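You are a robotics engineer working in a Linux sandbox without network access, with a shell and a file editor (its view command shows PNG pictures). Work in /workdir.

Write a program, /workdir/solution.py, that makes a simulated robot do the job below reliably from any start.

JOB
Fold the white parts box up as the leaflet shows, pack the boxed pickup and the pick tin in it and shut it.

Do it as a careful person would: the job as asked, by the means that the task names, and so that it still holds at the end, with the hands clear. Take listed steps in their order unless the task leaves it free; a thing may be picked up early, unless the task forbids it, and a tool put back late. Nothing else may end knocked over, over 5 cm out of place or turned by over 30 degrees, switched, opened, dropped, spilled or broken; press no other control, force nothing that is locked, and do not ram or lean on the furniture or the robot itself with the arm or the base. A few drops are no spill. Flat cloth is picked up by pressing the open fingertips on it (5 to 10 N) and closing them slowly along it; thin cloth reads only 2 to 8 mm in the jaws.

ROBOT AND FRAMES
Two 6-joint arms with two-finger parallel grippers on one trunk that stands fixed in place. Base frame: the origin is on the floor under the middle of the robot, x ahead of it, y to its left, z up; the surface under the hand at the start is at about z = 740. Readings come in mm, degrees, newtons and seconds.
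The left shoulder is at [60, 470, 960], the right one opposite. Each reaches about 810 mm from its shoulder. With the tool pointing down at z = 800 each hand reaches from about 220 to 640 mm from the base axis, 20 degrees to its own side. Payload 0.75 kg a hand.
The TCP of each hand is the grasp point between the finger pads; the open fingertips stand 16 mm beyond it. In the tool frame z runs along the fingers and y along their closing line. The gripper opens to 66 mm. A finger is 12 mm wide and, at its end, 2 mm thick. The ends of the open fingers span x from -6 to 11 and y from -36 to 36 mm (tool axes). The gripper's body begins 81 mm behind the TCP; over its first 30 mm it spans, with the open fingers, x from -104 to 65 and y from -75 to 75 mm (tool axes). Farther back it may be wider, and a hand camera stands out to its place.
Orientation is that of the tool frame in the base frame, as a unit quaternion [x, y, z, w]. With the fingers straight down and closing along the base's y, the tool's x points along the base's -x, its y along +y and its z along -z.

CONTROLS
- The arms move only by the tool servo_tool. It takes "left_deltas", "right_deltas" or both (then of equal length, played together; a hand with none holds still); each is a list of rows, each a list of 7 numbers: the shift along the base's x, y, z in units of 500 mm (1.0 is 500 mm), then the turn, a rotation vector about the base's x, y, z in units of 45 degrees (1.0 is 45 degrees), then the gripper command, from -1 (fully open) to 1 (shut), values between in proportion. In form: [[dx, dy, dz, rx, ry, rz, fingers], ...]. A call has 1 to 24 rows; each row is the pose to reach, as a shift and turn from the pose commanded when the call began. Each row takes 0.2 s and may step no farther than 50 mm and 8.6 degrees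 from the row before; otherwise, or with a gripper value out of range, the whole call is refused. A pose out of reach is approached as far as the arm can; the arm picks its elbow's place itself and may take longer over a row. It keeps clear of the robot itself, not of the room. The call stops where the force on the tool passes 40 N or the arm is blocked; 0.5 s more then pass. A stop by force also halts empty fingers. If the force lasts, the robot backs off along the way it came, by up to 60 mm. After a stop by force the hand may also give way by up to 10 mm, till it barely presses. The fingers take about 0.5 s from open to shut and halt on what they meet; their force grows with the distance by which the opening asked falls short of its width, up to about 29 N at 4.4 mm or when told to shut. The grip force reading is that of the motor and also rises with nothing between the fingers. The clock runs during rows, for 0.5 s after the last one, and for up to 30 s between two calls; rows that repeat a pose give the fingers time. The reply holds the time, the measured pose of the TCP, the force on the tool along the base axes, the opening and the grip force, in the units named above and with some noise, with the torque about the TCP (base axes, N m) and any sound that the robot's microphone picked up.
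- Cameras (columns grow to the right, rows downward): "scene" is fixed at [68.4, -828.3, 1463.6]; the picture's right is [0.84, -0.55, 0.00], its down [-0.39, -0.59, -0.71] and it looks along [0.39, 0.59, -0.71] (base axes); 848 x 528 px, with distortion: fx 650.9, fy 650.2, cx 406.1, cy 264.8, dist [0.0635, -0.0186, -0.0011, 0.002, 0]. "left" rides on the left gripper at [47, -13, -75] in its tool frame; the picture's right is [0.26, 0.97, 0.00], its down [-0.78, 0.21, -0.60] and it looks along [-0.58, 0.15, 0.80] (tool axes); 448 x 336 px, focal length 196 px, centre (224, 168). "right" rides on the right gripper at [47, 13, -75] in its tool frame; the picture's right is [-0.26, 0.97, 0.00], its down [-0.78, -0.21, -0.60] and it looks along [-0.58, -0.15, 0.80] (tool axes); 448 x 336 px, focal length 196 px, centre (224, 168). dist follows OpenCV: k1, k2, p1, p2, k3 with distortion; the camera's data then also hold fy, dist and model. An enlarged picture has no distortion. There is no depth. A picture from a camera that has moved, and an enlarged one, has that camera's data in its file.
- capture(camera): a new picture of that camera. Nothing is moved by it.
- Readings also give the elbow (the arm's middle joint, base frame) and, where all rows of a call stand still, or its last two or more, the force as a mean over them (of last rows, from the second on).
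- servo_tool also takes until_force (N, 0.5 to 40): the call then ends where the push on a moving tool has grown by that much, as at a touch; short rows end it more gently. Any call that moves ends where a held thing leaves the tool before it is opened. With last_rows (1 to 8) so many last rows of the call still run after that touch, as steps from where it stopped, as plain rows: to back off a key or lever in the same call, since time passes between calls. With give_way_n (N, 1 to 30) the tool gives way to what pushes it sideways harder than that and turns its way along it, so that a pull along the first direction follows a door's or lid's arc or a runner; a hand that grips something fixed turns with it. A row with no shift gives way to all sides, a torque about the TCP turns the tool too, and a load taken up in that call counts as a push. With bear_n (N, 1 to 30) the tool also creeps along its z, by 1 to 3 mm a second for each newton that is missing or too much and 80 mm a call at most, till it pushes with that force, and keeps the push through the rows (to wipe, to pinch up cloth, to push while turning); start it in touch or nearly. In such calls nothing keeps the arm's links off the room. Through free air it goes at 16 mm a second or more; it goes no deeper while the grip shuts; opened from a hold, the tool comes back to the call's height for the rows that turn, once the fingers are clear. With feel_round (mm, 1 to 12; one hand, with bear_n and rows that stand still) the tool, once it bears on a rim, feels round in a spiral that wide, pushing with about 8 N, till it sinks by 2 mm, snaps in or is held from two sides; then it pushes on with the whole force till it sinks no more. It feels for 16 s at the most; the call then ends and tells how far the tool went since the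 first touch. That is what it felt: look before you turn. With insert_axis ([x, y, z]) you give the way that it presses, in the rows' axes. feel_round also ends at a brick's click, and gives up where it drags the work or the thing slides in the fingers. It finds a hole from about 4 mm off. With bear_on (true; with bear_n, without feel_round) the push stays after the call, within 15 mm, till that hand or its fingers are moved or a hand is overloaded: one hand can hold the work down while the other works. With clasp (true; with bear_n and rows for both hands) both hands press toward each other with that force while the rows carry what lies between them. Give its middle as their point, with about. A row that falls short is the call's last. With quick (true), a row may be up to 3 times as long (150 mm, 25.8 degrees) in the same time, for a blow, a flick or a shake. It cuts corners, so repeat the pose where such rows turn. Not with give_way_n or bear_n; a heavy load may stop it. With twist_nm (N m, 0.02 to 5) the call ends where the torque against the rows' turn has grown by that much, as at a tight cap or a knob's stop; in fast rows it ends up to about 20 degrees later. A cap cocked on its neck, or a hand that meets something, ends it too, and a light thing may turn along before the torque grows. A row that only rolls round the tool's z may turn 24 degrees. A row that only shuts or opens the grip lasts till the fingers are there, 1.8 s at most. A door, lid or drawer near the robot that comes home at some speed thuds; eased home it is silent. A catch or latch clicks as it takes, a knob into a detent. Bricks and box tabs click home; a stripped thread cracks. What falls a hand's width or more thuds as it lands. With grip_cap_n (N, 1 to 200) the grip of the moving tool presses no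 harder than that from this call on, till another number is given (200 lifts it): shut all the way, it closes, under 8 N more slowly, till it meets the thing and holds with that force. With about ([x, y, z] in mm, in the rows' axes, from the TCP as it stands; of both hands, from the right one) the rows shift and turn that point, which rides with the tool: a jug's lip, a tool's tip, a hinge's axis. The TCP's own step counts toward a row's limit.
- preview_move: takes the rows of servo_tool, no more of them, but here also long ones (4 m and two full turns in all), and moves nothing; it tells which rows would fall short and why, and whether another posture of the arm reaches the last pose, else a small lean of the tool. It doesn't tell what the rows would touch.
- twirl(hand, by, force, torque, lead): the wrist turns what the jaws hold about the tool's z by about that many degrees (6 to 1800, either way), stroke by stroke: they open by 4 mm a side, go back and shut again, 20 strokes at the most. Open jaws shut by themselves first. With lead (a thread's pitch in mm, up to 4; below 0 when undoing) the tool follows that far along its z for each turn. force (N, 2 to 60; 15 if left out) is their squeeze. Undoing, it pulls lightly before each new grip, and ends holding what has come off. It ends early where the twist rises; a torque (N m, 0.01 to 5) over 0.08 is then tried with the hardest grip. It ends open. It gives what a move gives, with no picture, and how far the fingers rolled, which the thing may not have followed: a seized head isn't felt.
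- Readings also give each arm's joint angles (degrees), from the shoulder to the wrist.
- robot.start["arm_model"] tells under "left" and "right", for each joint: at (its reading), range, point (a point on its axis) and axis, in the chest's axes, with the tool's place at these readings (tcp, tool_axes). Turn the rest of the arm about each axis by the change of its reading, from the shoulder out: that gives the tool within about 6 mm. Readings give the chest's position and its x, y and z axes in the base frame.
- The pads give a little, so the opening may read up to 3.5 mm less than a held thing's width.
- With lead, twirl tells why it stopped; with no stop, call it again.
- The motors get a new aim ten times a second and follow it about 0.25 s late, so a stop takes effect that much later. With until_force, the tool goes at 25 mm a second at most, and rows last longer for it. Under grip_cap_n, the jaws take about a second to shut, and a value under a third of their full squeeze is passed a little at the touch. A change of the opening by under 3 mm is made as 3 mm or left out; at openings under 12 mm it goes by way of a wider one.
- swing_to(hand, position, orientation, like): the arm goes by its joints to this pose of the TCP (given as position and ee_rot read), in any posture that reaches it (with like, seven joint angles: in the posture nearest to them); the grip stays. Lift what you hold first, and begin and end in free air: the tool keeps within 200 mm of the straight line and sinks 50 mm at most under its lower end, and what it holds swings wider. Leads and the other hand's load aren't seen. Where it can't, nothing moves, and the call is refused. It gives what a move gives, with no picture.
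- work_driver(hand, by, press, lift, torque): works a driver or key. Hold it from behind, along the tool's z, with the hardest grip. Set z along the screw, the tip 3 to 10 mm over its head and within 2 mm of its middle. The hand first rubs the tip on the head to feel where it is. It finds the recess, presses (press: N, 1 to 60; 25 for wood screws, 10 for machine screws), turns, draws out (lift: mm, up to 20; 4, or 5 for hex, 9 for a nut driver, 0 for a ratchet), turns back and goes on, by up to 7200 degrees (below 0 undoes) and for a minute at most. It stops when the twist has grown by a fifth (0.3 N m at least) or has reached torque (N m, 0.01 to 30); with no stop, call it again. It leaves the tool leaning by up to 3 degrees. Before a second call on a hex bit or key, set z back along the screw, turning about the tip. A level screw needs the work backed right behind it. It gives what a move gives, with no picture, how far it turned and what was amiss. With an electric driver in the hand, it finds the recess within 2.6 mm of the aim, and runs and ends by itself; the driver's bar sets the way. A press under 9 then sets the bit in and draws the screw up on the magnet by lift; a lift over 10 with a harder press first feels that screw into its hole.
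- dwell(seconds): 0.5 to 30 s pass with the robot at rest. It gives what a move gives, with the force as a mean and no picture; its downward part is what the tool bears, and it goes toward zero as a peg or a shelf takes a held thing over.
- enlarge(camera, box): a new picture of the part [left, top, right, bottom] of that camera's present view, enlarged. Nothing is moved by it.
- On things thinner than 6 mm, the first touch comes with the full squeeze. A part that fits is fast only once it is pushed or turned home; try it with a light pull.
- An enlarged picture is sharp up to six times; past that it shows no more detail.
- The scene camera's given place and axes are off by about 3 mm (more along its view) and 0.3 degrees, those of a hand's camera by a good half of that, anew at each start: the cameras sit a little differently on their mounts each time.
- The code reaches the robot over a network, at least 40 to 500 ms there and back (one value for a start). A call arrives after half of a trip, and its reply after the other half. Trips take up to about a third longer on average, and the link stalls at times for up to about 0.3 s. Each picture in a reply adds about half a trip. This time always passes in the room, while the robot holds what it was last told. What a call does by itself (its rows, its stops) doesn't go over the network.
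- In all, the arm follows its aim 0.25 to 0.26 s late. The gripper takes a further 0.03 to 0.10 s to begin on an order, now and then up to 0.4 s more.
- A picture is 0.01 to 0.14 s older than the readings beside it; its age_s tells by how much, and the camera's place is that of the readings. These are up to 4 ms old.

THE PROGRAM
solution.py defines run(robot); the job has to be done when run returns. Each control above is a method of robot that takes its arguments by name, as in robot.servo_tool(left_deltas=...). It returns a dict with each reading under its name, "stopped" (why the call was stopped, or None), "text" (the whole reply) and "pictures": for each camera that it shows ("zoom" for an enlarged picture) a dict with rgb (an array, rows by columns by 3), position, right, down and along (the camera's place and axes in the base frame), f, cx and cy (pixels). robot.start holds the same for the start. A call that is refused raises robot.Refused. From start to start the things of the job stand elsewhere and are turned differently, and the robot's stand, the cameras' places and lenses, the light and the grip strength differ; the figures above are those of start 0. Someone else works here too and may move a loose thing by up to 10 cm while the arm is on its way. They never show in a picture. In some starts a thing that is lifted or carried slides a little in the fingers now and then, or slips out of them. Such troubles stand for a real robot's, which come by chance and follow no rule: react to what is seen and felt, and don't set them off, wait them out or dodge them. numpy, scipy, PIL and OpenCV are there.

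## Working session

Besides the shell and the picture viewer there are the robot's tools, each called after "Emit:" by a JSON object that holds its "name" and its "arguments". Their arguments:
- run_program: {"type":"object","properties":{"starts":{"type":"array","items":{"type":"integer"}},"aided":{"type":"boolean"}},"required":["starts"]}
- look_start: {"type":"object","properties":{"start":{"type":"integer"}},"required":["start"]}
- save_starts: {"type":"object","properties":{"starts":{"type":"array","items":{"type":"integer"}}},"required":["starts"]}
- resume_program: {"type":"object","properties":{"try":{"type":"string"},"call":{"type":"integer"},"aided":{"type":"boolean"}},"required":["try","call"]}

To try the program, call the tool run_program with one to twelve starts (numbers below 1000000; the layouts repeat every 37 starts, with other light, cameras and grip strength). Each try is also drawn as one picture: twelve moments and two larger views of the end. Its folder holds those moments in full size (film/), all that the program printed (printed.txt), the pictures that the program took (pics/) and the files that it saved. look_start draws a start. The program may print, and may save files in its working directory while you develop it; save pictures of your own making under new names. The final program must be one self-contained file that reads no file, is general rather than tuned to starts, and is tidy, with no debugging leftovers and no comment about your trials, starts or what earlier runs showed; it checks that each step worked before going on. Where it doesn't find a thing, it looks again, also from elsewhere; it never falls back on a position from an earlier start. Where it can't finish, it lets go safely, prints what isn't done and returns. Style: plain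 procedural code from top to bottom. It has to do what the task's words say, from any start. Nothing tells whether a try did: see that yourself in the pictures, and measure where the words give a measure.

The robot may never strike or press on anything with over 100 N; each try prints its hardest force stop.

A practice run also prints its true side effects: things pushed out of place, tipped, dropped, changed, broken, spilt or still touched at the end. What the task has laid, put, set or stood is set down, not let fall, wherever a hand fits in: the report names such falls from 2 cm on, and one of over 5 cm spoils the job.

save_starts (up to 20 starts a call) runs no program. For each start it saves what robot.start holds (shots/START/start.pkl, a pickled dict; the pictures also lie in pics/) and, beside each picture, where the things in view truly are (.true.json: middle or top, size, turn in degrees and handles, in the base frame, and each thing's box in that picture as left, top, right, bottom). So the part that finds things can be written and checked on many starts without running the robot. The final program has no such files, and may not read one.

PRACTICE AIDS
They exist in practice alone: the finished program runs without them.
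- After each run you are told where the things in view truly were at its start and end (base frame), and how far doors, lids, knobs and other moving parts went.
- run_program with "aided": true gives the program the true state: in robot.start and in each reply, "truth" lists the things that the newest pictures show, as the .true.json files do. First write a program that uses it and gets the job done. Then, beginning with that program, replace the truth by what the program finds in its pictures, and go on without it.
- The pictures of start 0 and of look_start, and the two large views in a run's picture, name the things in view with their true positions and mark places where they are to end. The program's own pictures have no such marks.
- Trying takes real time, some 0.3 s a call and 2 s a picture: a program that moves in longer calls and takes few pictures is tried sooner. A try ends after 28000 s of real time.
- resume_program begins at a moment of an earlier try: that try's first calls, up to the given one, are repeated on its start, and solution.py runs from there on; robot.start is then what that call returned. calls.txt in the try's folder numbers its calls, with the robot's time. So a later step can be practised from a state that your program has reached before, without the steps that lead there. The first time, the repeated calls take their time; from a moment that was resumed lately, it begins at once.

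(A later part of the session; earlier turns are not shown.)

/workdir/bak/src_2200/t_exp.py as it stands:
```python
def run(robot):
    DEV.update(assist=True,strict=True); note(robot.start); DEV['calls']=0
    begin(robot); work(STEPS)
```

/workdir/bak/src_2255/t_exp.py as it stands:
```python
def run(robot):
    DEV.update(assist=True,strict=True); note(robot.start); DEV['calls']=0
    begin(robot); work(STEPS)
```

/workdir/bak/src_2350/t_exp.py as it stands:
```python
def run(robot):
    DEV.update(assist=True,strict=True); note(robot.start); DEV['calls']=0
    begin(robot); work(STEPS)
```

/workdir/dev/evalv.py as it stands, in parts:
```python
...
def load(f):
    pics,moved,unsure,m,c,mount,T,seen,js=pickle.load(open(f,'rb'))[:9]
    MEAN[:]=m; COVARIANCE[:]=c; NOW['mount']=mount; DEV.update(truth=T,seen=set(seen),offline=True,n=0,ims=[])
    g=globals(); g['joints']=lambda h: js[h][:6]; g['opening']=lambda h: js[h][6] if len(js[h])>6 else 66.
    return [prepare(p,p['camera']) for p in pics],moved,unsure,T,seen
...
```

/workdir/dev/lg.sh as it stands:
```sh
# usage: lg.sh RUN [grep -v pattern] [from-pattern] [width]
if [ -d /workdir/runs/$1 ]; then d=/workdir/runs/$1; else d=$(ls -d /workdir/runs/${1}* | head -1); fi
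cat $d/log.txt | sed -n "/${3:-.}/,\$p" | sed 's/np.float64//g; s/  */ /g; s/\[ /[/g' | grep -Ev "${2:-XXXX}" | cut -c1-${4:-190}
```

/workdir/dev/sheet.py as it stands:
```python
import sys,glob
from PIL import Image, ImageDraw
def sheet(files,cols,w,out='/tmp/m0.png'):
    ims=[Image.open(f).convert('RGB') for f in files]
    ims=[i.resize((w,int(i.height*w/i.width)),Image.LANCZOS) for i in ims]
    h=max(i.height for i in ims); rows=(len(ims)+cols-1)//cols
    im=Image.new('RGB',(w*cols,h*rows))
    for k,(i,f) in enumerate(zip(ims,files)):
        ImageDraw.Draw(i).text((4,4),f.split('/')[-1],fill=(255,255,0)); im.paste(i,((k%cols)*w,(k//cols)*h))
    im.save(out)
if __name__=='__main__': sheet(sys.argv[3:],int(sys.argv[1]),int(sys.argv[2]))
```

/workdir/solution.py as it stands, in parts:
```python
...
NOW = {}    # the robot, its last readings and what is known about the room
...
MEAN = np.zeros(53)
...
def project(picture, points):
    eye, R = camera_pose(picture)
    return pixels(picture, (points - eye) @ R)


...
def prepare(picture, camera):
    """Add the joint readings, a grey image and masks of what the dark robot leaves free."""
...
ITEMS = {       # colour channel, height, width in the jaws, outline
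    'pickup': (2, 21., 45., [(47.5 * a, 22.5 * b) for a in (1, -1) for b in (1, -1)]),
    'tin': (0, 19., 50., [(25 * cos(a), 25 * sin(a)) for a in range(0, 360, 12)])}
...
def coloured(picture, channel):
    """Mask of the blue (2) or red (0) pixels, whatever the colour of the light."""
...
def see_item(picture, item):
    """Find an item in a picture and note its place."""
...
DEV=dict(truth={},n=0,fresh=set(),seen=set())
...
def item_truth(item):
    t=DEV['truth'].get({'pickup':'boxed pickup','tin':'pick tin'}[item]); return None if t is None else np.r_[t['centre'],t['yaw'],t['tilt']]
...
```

```bash
cd /workdir; F='s/box=\[[^]]*\] off/off/'; echo == 2; sh dev/lg.sh 052_start2 'choose|flight' 'CHECKPOINT broken' 200 | sed "$F" | sed -n '7,13p'; echo == 2b; sh dev/lg.sh 052_start2 'choose|flight' 'STEP pack' 170 | sed "$F" | head -42; echo == 6; sh dev/lg.sh 052_start6 'choose' 'STEP shut' 170 | sed "$F" | head -32
```

```text
== 2
 . l #499 tip=[2.6 56.5 57.6] miss=[2.6 1.1 -0.5] F=[-2 3 5] w=52.2/1.2 | F=82 T=52 I=50
 . l #500 tip=[2.4 52.7 49.2] miss=[2.4 0.5 1.2] F=[-2 2 3] w=46.2/1.2 | F=86 T=59 I=55
 . l #501 tip=[3.5 47.1 38.7] miss=[3.5 0.3 2.3] F=[-2 3 4] w=43.7/0.8 | F=90 T=67 I=57
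 STOP stopped in row 5 (right hand): the force on the tool passed its limit at 40 N (the readings are from after the stop); the commanded pose is now the measured one
FAILED the left hand was stopped
STEP close_front 1
 STOP stopped in row 1 (left hand): the held thing left the tool; the commanded pose is now the measured one
== 2b
STEP pack 0
 see pickup s [(array([599.7, 166.9, 171.1]), 0.7)] || [593. 163. 750. 171. 0.]
 slide [400.8 -22.9 -2. ] [392. 10. 0.] {'right': 25}
 look130 r101/108 T=89~1(93) I=91~1(86) off=[2.5 1.8 0.1]
 look131 s429/477 off=[3.9 2.9 -0.3]
 carry pickup ((8.709834577089566), 12, array([599.7, 166.9, 171.1, 740. ]), array([354.7, -2.3, 88.7, 743. ]))
 see pickup l [(array([596.4, 165.9, 170.9]), 0.3)] || [593. 163. 750. 171. 0.]
 see pickup l [(array([596.7, 166. , -9. ]), 0.2)] || [593. 163. 750. 171. 0.]
took pickup l #724 tip=[202.8 164.4 14.4] miss=[0.6 -1.2 1.1] F=[-8 5 1] w=44.4/19.1 | Sn=91 P=60 box=387,2,-1 t0
set l #729 tip=[-33.2 -16.3 32.5] miss=[2.8 -8.3 17.1] F=[-6 7 24] w=44.4/19.8 | box=364,-39,1 t0
 see pickup l [] || [352. -16. 753. 92. 0.]
 see pickup l [] || [352. -16. 753. 92. 0.]
 see pickup l [(array([360.9, -10.2, 89.2]), 1.5)] || [352. -16. 753. 92. 0.]
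 see tin s [(array([331.2, 241.9, -2.9]), 0.4)] || [326. 235. 749. 27. 0.]
 carry tin (26.0, 0, array([331.2, 241.9, 300. , 740. ]), array([431.5, 30.1, 178.7, 743. ]))
 see tin l [(array([328.4, 238.9, 2.4]), 0.3)] || [326. 235. 749. 27. 0.]
 see tin l [(array([328.9, 238.8, -2.9]), 0.4)] || [326. 235. 749. 27. 0.]
took tin l #747 tip=[-69.2 233.5 11.2] miss=[-2. 1.1 -1.3] F=[0 0 -1] w=48.5/19.1 | 
 STOP stopped in row 6 (left hand): the held thing left the tool; the commanded pose is now the measured one
 carry: the left hand was stopped on its way
 see tin s [(array([432.1, 27.7, 3.6]), 2.1)] || [422. 18. 767. -153. 84.]
CHECKPOINT pack call 755
STEP shut 0
 slide [390.9 4.9 -1.3] [392. -55. 0.] {'right': 25}
 look141 NOFIT r20/145 I=91~1(87) off=[26.9 43.9 -2.3]
 look142 NOFIT s59/333 I=91~1(87) off=[26.9 43.9 -2.3]
FAILED the box is not where it was
STEP shut 1
 look143 NOFIT s194/474 off=[26.9 43.9 -2.3]
 look144 NOFIT s156/442 off=[-61. 6. -3.]
 look145 NOFIT s160/441 off=[-64. 3. -1.]
 look146 NOFIT s86/429 off=[-52. -33. 85.]
 look147 NOFIT s161/442 off=[-58. 6. -5.]
 look148 NOFIT r53/320 off=[137. -189. -89.]
 look149 NOFIT r45/299 off=[137. -183. -87.]
 look150 r106/218 off=[0.3 42. 0.3]
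 look151 NOFIT s118/371 off=[0.3 42. 0.3]
 slide [364.3 3. 1.3] [392. -55. 0.] {'right': 25}
 look152 NOFIT r47/147 I=91~2(87) off=[0.3 42. 0.3]
 look153 NOFIT s140/323 I=91~2(87) off=[0.3 42. 0.3]
FAILED the box is not where it was
== 6
STEP shut 0
 slide [393.5 4.5 0.1] [392. -55. 0.] {'right': 25}
 look127 r96/123 T=89~1(94) off=[-0.2 -5.9 -0.8] BAD
 look128 s424/487 off=[0.7 -5.1 -1. ]
 look129 l145/183 T=89~1(94) I=91~1(85) off=[1.7 -5.6 -1.4] BAD
 . l #688 tip=[2.7 78.8 54.4] miss=[2.7 1.3 -0.1] F=[4 -3 17] w=0.0/6.9 | box=397,-34,1 t0
 look130 r165/181 T=89~1(95) I=91~1(84) off=[-1.2 -5.3 -1. ] BAD
 . r #692 tip=[-0.6 -297.1 14.9] miss=[-0.6 -2.1 -1. ] F=[-2 -1 2] w=36.0/0.0 | 
 . r #693 tip=[1.1 -294.7 15.8] miss=[1.1 0.4 -0. ] F=[-2 0 3] w=2.0/32.8 | 
 look131 s218/269 r55/65 s409/477 r125/144 T=89~1(95) I=91~1(84) B=21~1(22) L=2~1(1) P=58~1(59) off=[1. -5.4 -0.6] BAD
CHECKPOINT raised call 701
 . r #704 tip=[0.2 -268.6 75.7] miss=[0.2 -1.2 1. ] F=[4 -1 -3] w=0.0/19.5 | B=23
 . r #705 tip=[-2.5 -205.5 140.3] miss=[-2.5 0.9 2.6] F=[0 -1 -3] w=0.0/19.2 | B=46 L=6
 . r #706 tip=[-0.7 -150.9 152.8] miss=[-0.7 1.4 2.2] F=[-4 -3 2] w=10.0/0.0 | B=61 L=8
 . r #707 tip=[-1.5 -105.1 139.9] miss=[-1.5 2.6 1.4] F=[-4 -3 1] w=41.8/0.2 | B=76
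 . r #708 tip=[-2.5 -74.2 113.5] miss=[-2.5 2.6 0.7] F=[-2 -4 3] w=66.0/0.0 | B=91
 . r #709 tip=[0.9 -56.5 94.3] miss=[0.9 2. 0.6] F=[-4 -4 4] w=66.0/0.0 | L=34
 . r #710 tip=[0.7 -50.8 86.9] miss=[0.7 2.7 1.8] F=[-1 -2 3] w=63.2/1.0 | L=46
 . r #711 tip=[0.6 -47.4 77.5] miss=[0.6 0.3 -1.1] F=[-3 -4 5] w=61.0/1.3 | L=58
 look132 NOFIT s22/148 l0/70 T=89~1(78) I=91~1(101) B=90~2(56) L=52~3(34) P=58~1(59) Ebf=95~0(87) Ebn=95~1(88) off=[5. -110.4 -1.6]
 look133 NOFIT s44/174 T=89~2(74) I=91~2(105) B=90~2(48) L=52~3(28) P=58~1(59) Ebf=95~1(87) Ebn=95~1(87) off=[80. -118. 6.]
 look134 NOFIT s31/176 L=52~3(28) P=58~1(59) off=[80. -118. 8.]
 look135 NOFIT s42/173 L=52~3(28) P=58~1(59) off=[77. -121. 4.]
 look136 NOFIT s33/123 L=52~3(28) P=58~1(59) off=[35. -160. -10.]
 look137 NOFIT r51/191 T=89~2(74) I=91~2(105) B=90~2(48) L=52~3(28) P=58~1(59) Ebf=95~1(87) Ebn=95~1(87) off=[468. -886. -18.]
 look138 NOFIT r54/192 L=52~3(28) P=58~1(59) off=[468. -886. -20.]
 look139 r59/118 r136/247 L=56~2(28) P=53~3(59) off=[440. -853.6 -87.2]
 look140 NOFIT s40/164 T=89~2(74) B=91~2(48) L=56~2(28) Ebf=95~1(87) Ebn=95~1(87) off=[440. -853.6 -88.2]
FAILED the left hand cannot reach its work
STEP shut 1
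 look141 NOFIT s72/216 T=89~2(74) B=91~2(48) L=56~2(28) Ebf=95~1(87) Ebn=95~1(87) off=[440. -853.6 -88.2]
 look142 NOFIT s37/256 T=89~2(74) B=91~2(48) L=56~2(28) Ebf=95~1(87) Ebn=95~1(87) off=[126. -112. 105.]
```

```bash
cd /workdir; F='s/box=\[[^]]*\] off/off/; s/array//g'; echo == 9; sh dev/lg.sh 052_start9 'choose|flight' 'STEP pack' 150 | sed "$F" | sed -n '5,16p'; echo == 14; sh dev/lg.sh 052_start14 'choose|flight' 'STEP raise_sides' 150 | sed "$F" | head -20;  echo == 0; sh dev/lg.sh 052_start0 'choose|flight' 'STEP raise_sides' 150 | sed "$F" | awk '/slide/{exit} {print}' | sed -n '8,30p'; python3 dev/replay.py 052_start6 132 x draw 2>&1 | tail -3; cat dev/replay.py
```

```text
== 9
 look113 r80/96 off=[6.5 2.9 0.7]
 look114 s384/480 off=[7.2 4.5 0.7]
 carry pickup ((19.672006852623397), 24, ([616.9, 142. , 173.7, 740. ]), ([585., 224., 180., 740.]))
 see pickup l [] || [608. 135. 750. -8. 0.]
 see pickup l [] || [608. 135. 750. -8. 0.]
 see pickup l [(([618.6, 140.4, -9.2]), 1.9)] || [608. 135. 750. -8. 0.]
 see pickup l [] || [608. 135. 750. -8. 0.]
 see pickup s [(([617.1, 142.3, -6.3]), 0.7)] || [608. 135. 750. -8. 0.]
 carry pickup ((19.648798147696553), 24, ([617.1, 142.3, 173.7, 740. ]), ([585., 224., 180., 740.]))
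 see pickup l [] || [608. 135. 750. -8. 0.]
 see pickup l [] || [608. 135. 750. -8. 0.]
 see pickup l [(([619.2, 140.3, 170.9]), 2.1)] || [608. 135. 750. -8. 0.]
== 14
STEP raise_sides 0
 see pickup s [(([367.2, 196.9, 73.4]), 1.2)] || [363. 201. 750. -108. 0.]
 see tin s [(([320. , 324.6, 0.8]), 0.3)] || [317. 329. 749. -109. 0.]
 carry pickup ((20.590699672698975), 0, ([367.2, 196.9, 253.4, 740. ]), ([360., 236., 0., 740.]))
 see pickup l [(([366.7, 196.6, 71.1]), 0.8)] || [363. 201. 750. -108. 0.]
 see pickup l [(([367.4, 195.9, 72.6]), 0.4)] || [363. 201. 750. -108. 0.]
took pickup l #48 tip=[131.3 207.8 10.7] miss=[0.1 3.3 -1.8] F=[-1 1 -2] w=44.4/18.7 | box=358,-42,31 t0
set l #52 tip=[144.1 244.1 10.7] miss=[-1.5 1.4 -0.8] F=[-1 1 4] w=44.4/18.6 | 
 see pickup l [(([360.4, 234.5, 179.2]), 0.3)] || [356. 240. 750. -1. 0.]
 see pickup s [] || [356. 240. 750. -1. 0.]
 see pickup l [] || [356. 240. 750. -1. 0.]
 see pickup l [] || [356. 240. 750. -1. 0.]
 see pickup l [] || [356. 240. 750. -1. 0.]
FAILED the pickup is nowhere to be seen
STEP raise_sides 1
 look30 s471/471 off=[2.7 -5.1 0.1]
 see pickup s [] || [356. 240. 750. -1. 0.]
 see pickup l [] || [356. 240. 750. -1. 0.]
 see pickup l [] || [356. 240. 750. -1. 0.]
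 see pickup l [] || [356. 240. 750. -1. 0.]
== 0
set l #56 tip=[67.2 474.1 14.4] miss=[2.9 -0.9 2.1] F=[1 -1 10] w=48.3/19.2 | 
 see tin l [(([513.3, 210.7, 0.4]), 0.2)] || [514. 210. 749. 171. 0.]
 carry pickup ((18.199999809265137), 0, ([421. , 122.2, 284.7, 740. ]), ([315., 236., 0., 740.]))
 see pickup l [(([419.6, 116.3, 104.8]), 0.3)] || [420. 114. 750. 105. 0.]
 see pickup l [(([419.9, 116.1, 104.9]), 0.3)] || [420. 114. 750. 105. 0.]
took pickup l #69 tip=[-26.2 376.5 12.5] miss=[-1.8 -1.3 0. ] F=[0 0 3] w=44.5/18.2 | 
set l #73 tip=[-129.6 491.5 15.1] miss=[1.5 -4.5 3.6] F=[0 -4 9] w=44.5/17.8 | 
 see pickup l [(([315.7, 229.9, 181.2]), 0.3)] || [316. 227. 753. -179. 5.]
 see pickup s [(([316.7, 240. , 2.8]), 0.6)] || [316. 227. 753. -179. 5.]
 see tin s [(([516.6, 219.1, 9.5]), 0.5)] || [514. 210. 749. 171. 0.]
    nums=[int(a) for a in sys.argv[2].split(',')] if ',' in sys.argv[2] else range(int(sys.argv[2]),int(sys.argv[3])+1)
                                                                                                    ~~~^^^^^^^^^^^^^
ValueError: invalid literal for int() with base 10: 'x'
# usage: replay.py RUN first last [draw]
import sys,os,glob,time
src=open('/workdir/solution.py').read(); exec(src)
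def log(*a): print(*a)
run_dir=glob.glob(f'/workdir/runs/{sys.argv[1]}*')[0]
nums=[int(a) for a in sys.argv[2].split(',')] if ',' in sys.argv[2] else range(int(sys.argv[2]),int(sys.argv[3])+1)
ims=[]
for n in nums:
    f=f'{run_dir}/p{n:03d}.pkl'
    if not os.path.exists(f): continue
    pics,moved,unsure,m,c,mount,T,seen,js=pickle.load(open(f,'rb'))
    MEAN[:]=m; COVARIANCE[:]=c; NOW['mount']=mount; DEV.update(truth=T,seen=set(seen),offline=True,n=n,ims=[])
    joints=lambda h: js[h][:6]; opening=lambda h: js[h][6] if len(js[h])>6 else 66.
    pics=[prepare(p,p['camera']) for p in pics]
    t=time.time(); look(pics,moved,unsure)
    if 'draw' in sys.argv: ims+=[overlay(*e) for e in DEV['ims'][-len(pics):]]
for i,im in enumerate(ims): Image.fromarray(im).save(f'/tmp/o{i}.png')
if ims: os.system(f"cd /workdir; python3 dev/sheet.py {min(2,len(ims))} {800 if len(ims)>1 else 1000} "+' '.join(f'/tmp/o{i}.png' for i in range(len(ims))))
```

```bash
cd /workdir; cat > dev/item_view.py <<'EOF'
# usage: item_view.py RUN n1,n2,...  : replays item looks, draws mask + truth
import sys,os,glob,time
exec(open('/workdir/solution.py').read())
def log(*a): print(*a)
d=glob.glob(f'/workdir/runs/{sys.argv[1]}*')[0]; DEV['offline']=True
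files=sorted(glob.glob(d+'/i*.pkl')); ims=[]
for k in sys.argv[2].split(','):
    pic,m,item,mount,T=pickle.load(open(files[int(k)],'rb')); MEAN[:]=m; NOW['mount']=mount; DEV['truth']=T
    behind_robot=lambda p: np.zeros(p['grey'].shape,np.uint8)
    pic=prepare(pic,pic['camera']); see_item(pic,item); mask=coloured(pic,ITEMS[item][0])
    im=np.array(pic['rgb']); t=item_truth(item); c=project(pic,t[None,:3])[0]
    cv2.drawContours(im,cv2.findContours(mask,cv2.RETR_EXTERNAL,cv2.CHAIN_APPROX_NONE)[0],-1,(255,255,0),1)
    if pic['camera']=='scene':
        x,y=np.clip(c.astype(int)-[84,63],0,[848-168,528-126]); im=cv2.resize(im[y:y+126,x:x+168],(448,336),interpolation=cv2.INTER_NEAREST)
    ims.append(im)
while len(ims)%3: ims.append(ims[0]*0)
Image.fromarray(np.vstack([np.hstack(ims[i:i+3]) for i in range(0,len(ims),3)])).save(sys.argv[3] if len(sys.argv)>3 else '/tmp/m0.png')
EOF
python3 dev/item_view.py 052_start14 9,10,11 /tmp/a.png; ls runs/052_start9/i*.pkl | wc -l; grep -c '  see ' runs/052_start9/log.txt; grep -n '  see ' runs/052_start9/log.txt | awk '{print NR-1, $3, $4, $5}' | sed -n '10,18p' | tr '\n' ';'
```

```text
  see pickup s [] || [356. 240. 750.  -1.   0.]
  see pickup l [] || [356. 240. 750.  -1.   0.]
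  see pickup l [] || [356. 240. 750.  -1.   0.]
136
136
9 pickup s [(array([621.2,;10 tin s [(array([440.3,;11 pickup s [(array([616.9,;12 pickup l [];13 pickup l [];14 pickup l [(array([618.6,;15 pickup l [];16 pickup s [(array([617.1,;17 pickup l [];
```

```bash
cd /workdir; python3 dev/item_view.py 052_start9 12,13,15 /tmp/b.png; python3 dev/replay.py 052_start6 132,132 x draw >/dev/null; python3 -c "
from PIL import Image
a,b=Image.open('/tmp/a.png'),Image.open('/tmp/b.png'); im=Image.new('RGB',(1344,672)); im.paste(a,(0,0)); im.paste(b,(0,336)); im.save('/tmp/a.png')
Image.open('/tmp/o0.png').resize((848,528)).save('/tmp/b.png')"; python3 - <<'EOF'
import pickle,numpy as np
from PIL import Image
pics=pickle.load(open('/workdir/runs/052_start6/p132.pkl','rb'))[0]
im=Image.new('RGB',(848+448,528)); im.paste(Image.fromarray(pics[0]['rgb']),(0,0)); im.paste(Image.fromarray(pics[1]['rgb']),(848,0)); im.save('/tmp/b.png')
EOF
```

```text
  see pickup l [] || [608. 135. 750.  -8.   0.]
  see pickup l [] || [608. 135. 750.  -8.   0.]
  see pickup l [] || [608. 135. 750.  -8.   0.]
```

View /tmp/a.png

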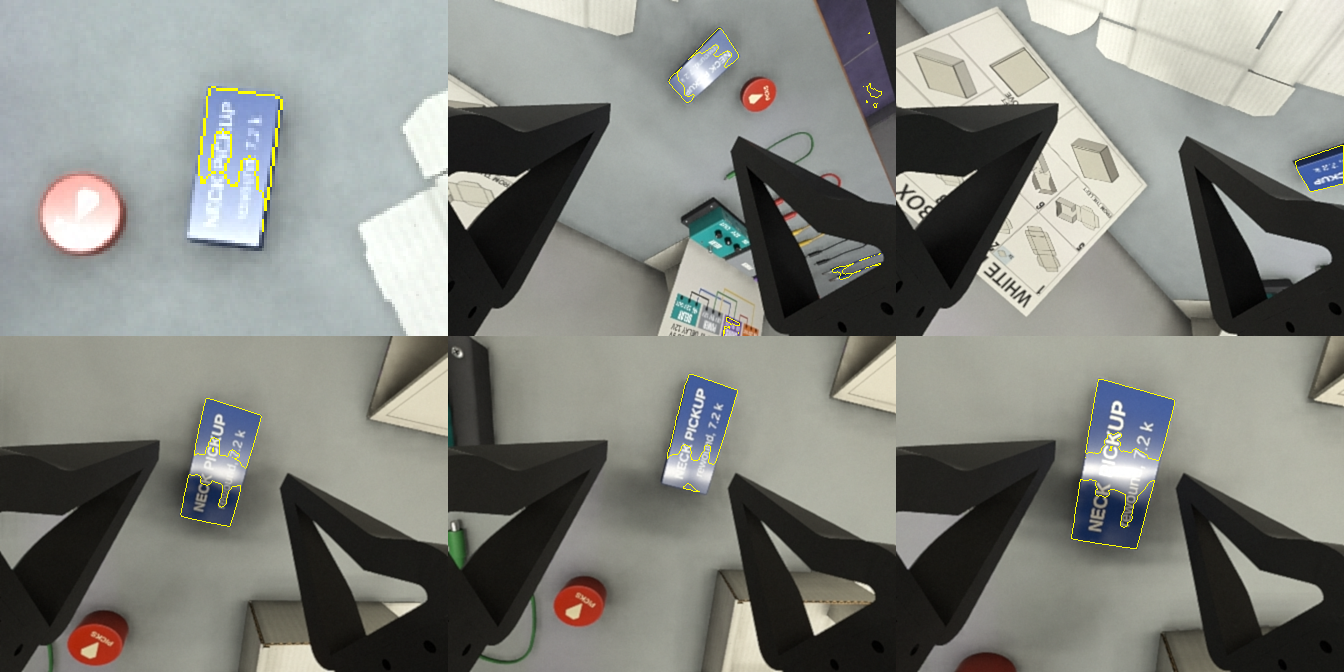

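View /tmp/b.png

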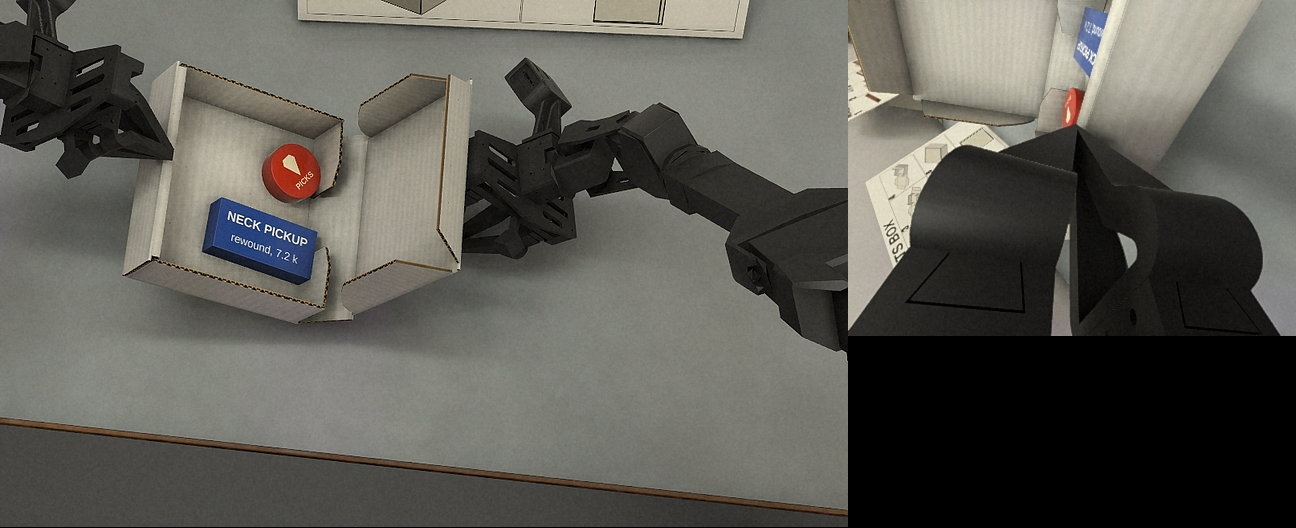

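```bash
cd /workdir; sh dev/lg.sh 052_start0 'choose|flight|look' 'press far' 250 | awk '/CHECKPOINT turn_ears/{exit} {print}' | grep -E 'Sf=|Sn=' | sed 's/ [lr] #.*|//' | grep -v '^press' | tr '\n' ';' | cut -c1-1500; echo; for s in 0 2 6 8 9 10 12; do grep -E 'Sf=.*Ebf=|Sn=.*Ebn=' runs/052_start$s/log.txt | grep look | grep -oE 'S[fn]=[0-9]+~[0-9]\([0-9]+\)' | tr '\n' ' ' | cut -c1-250; echo; done; ls runs/052_start0/*room*; python3 -c "
from PIL import Image; import glob
im=Image.open(sorted(glob.glob('/workdir/runs/052_start0/*room.png'))[-1]); im.resize((im.width*2,im.height*2)).save('/tmp/a.png')"
```

```text
near back ear Sn=91 Efn=-33 Ebn=40;near back ear Sn=90 Ebn=54;near back ear Sn=95 Ebn=161 box=401,-96,-4 t0;near back ear Sn=88 Ebn=95;far back ear Sf=88 Ebf=103;far back ear Sf=94 Ebf=160;far back ear Sf=88 Ebf=97;far front ear Sf=85 Eff=105;far front ear Sf=85 Eff=105;far front ear Sf=87 Eff=163;far front ear Sf=90 Eff=172;far front ear Sf=86 Eff=96;near front ear Sn=92 Efn=160 box=400,-41,0 t0;near front ear Sn=87 Efn=93;

Sf=71~0(72) Sf=89~0(89) Sn=88~0(89) Sn=91~0(92) Sn=89~0(90) Sn=87~0(88) Sf=87~0(88) Sf=87~0(88) 

Sf=69~0(70) Sn=71~0(72) Sf=90~0(91) Sn=88~0(88) Sn=92~0(93) Sn=89~0(90) Sn=88~0(88) Sf=89~0(90) Sf=87~0(88) 

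Sf=72~0(74) Sn=75~0(76) Sf=89~0(89) Sn=89~0(90) Sn=88~0(89) Sn=84~0(85) Sf=87~0(88) Sf=86~0(87) 

Sf=73~0(74) Sn=70~0(71) Sf=90~0(91) Sn=88~0(89) Sn=88~0(88) Sn=86~0(86) Sf=88~0(89) Sf=86~0(87) 

Sf=72~0(72) Sn=65~0(66) Sf=90~0(90) Sn=86~0(87) Sn=91~0(92) Sn=90~0(91) Sn=86~0(87) Sf=88~0(88) Sf=85~0(86) 

Sf=72~0(73) Sn=72~0(73) Sf=89~0(90) Sn=88~0(88) Sn=91~0(91) Sn=90~0(90) Sn=86~0(87) Sf=88~0(89) Sf=86~0(87) Sn=87~1(92) Sn=87~0(92) Sn=87~1(92) Sn=87~1(92) 

Sf=67~0(68) Sn=71~0(72) Sf=86~0(87) Sf=92~0(93) Sn=89~0(90) Sn=89~0(89) Sn=85~0(86) Sf=90~0(91) Sf=87~0(88) Sn=84~1(91) Sn=85~0(91) Sn=85~0(90) Sn=85~0(90) Sn=85~0(90) Sn=85~1(90) 

runs/052_start0/s005_room.png
runs/052_start0/s020_room.png
```

View /tmp/a.png

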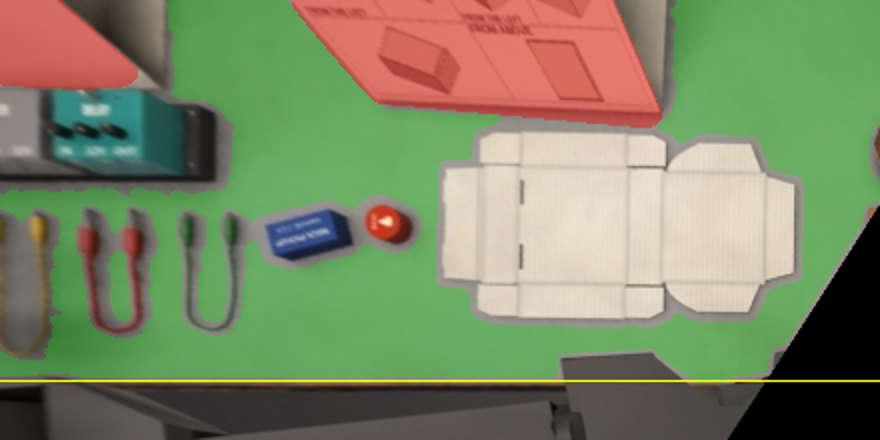

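```bash
cd /workdir; wc -l src/*.py; cat dev/mk.sh; cat src/t_exp.py
```

```text
  163 src/a_base.py
  298 src/b_see.py
  150 src/c_room.py
  180 src/d_move.py
  102 src/dev.py
  294 src/e_plan.py
  305 src/f_fold.py
  183 src/g_pack.py
  102 src/h_lid.py
  134 src/i_run.py
    3 src/t_exp.py
 1914 total
cd /workdir
cat src/[a-s]_*.py src/dev.py ${1:-src/t_exp.py} > solution.py
python3 -c "import ast;ast.parse(open('solution.py').read())"
def run(robot):
    DEV.update(most=2); note(robot.start); DEV['calls']=0
    begin(robot); work(STEPS)
```

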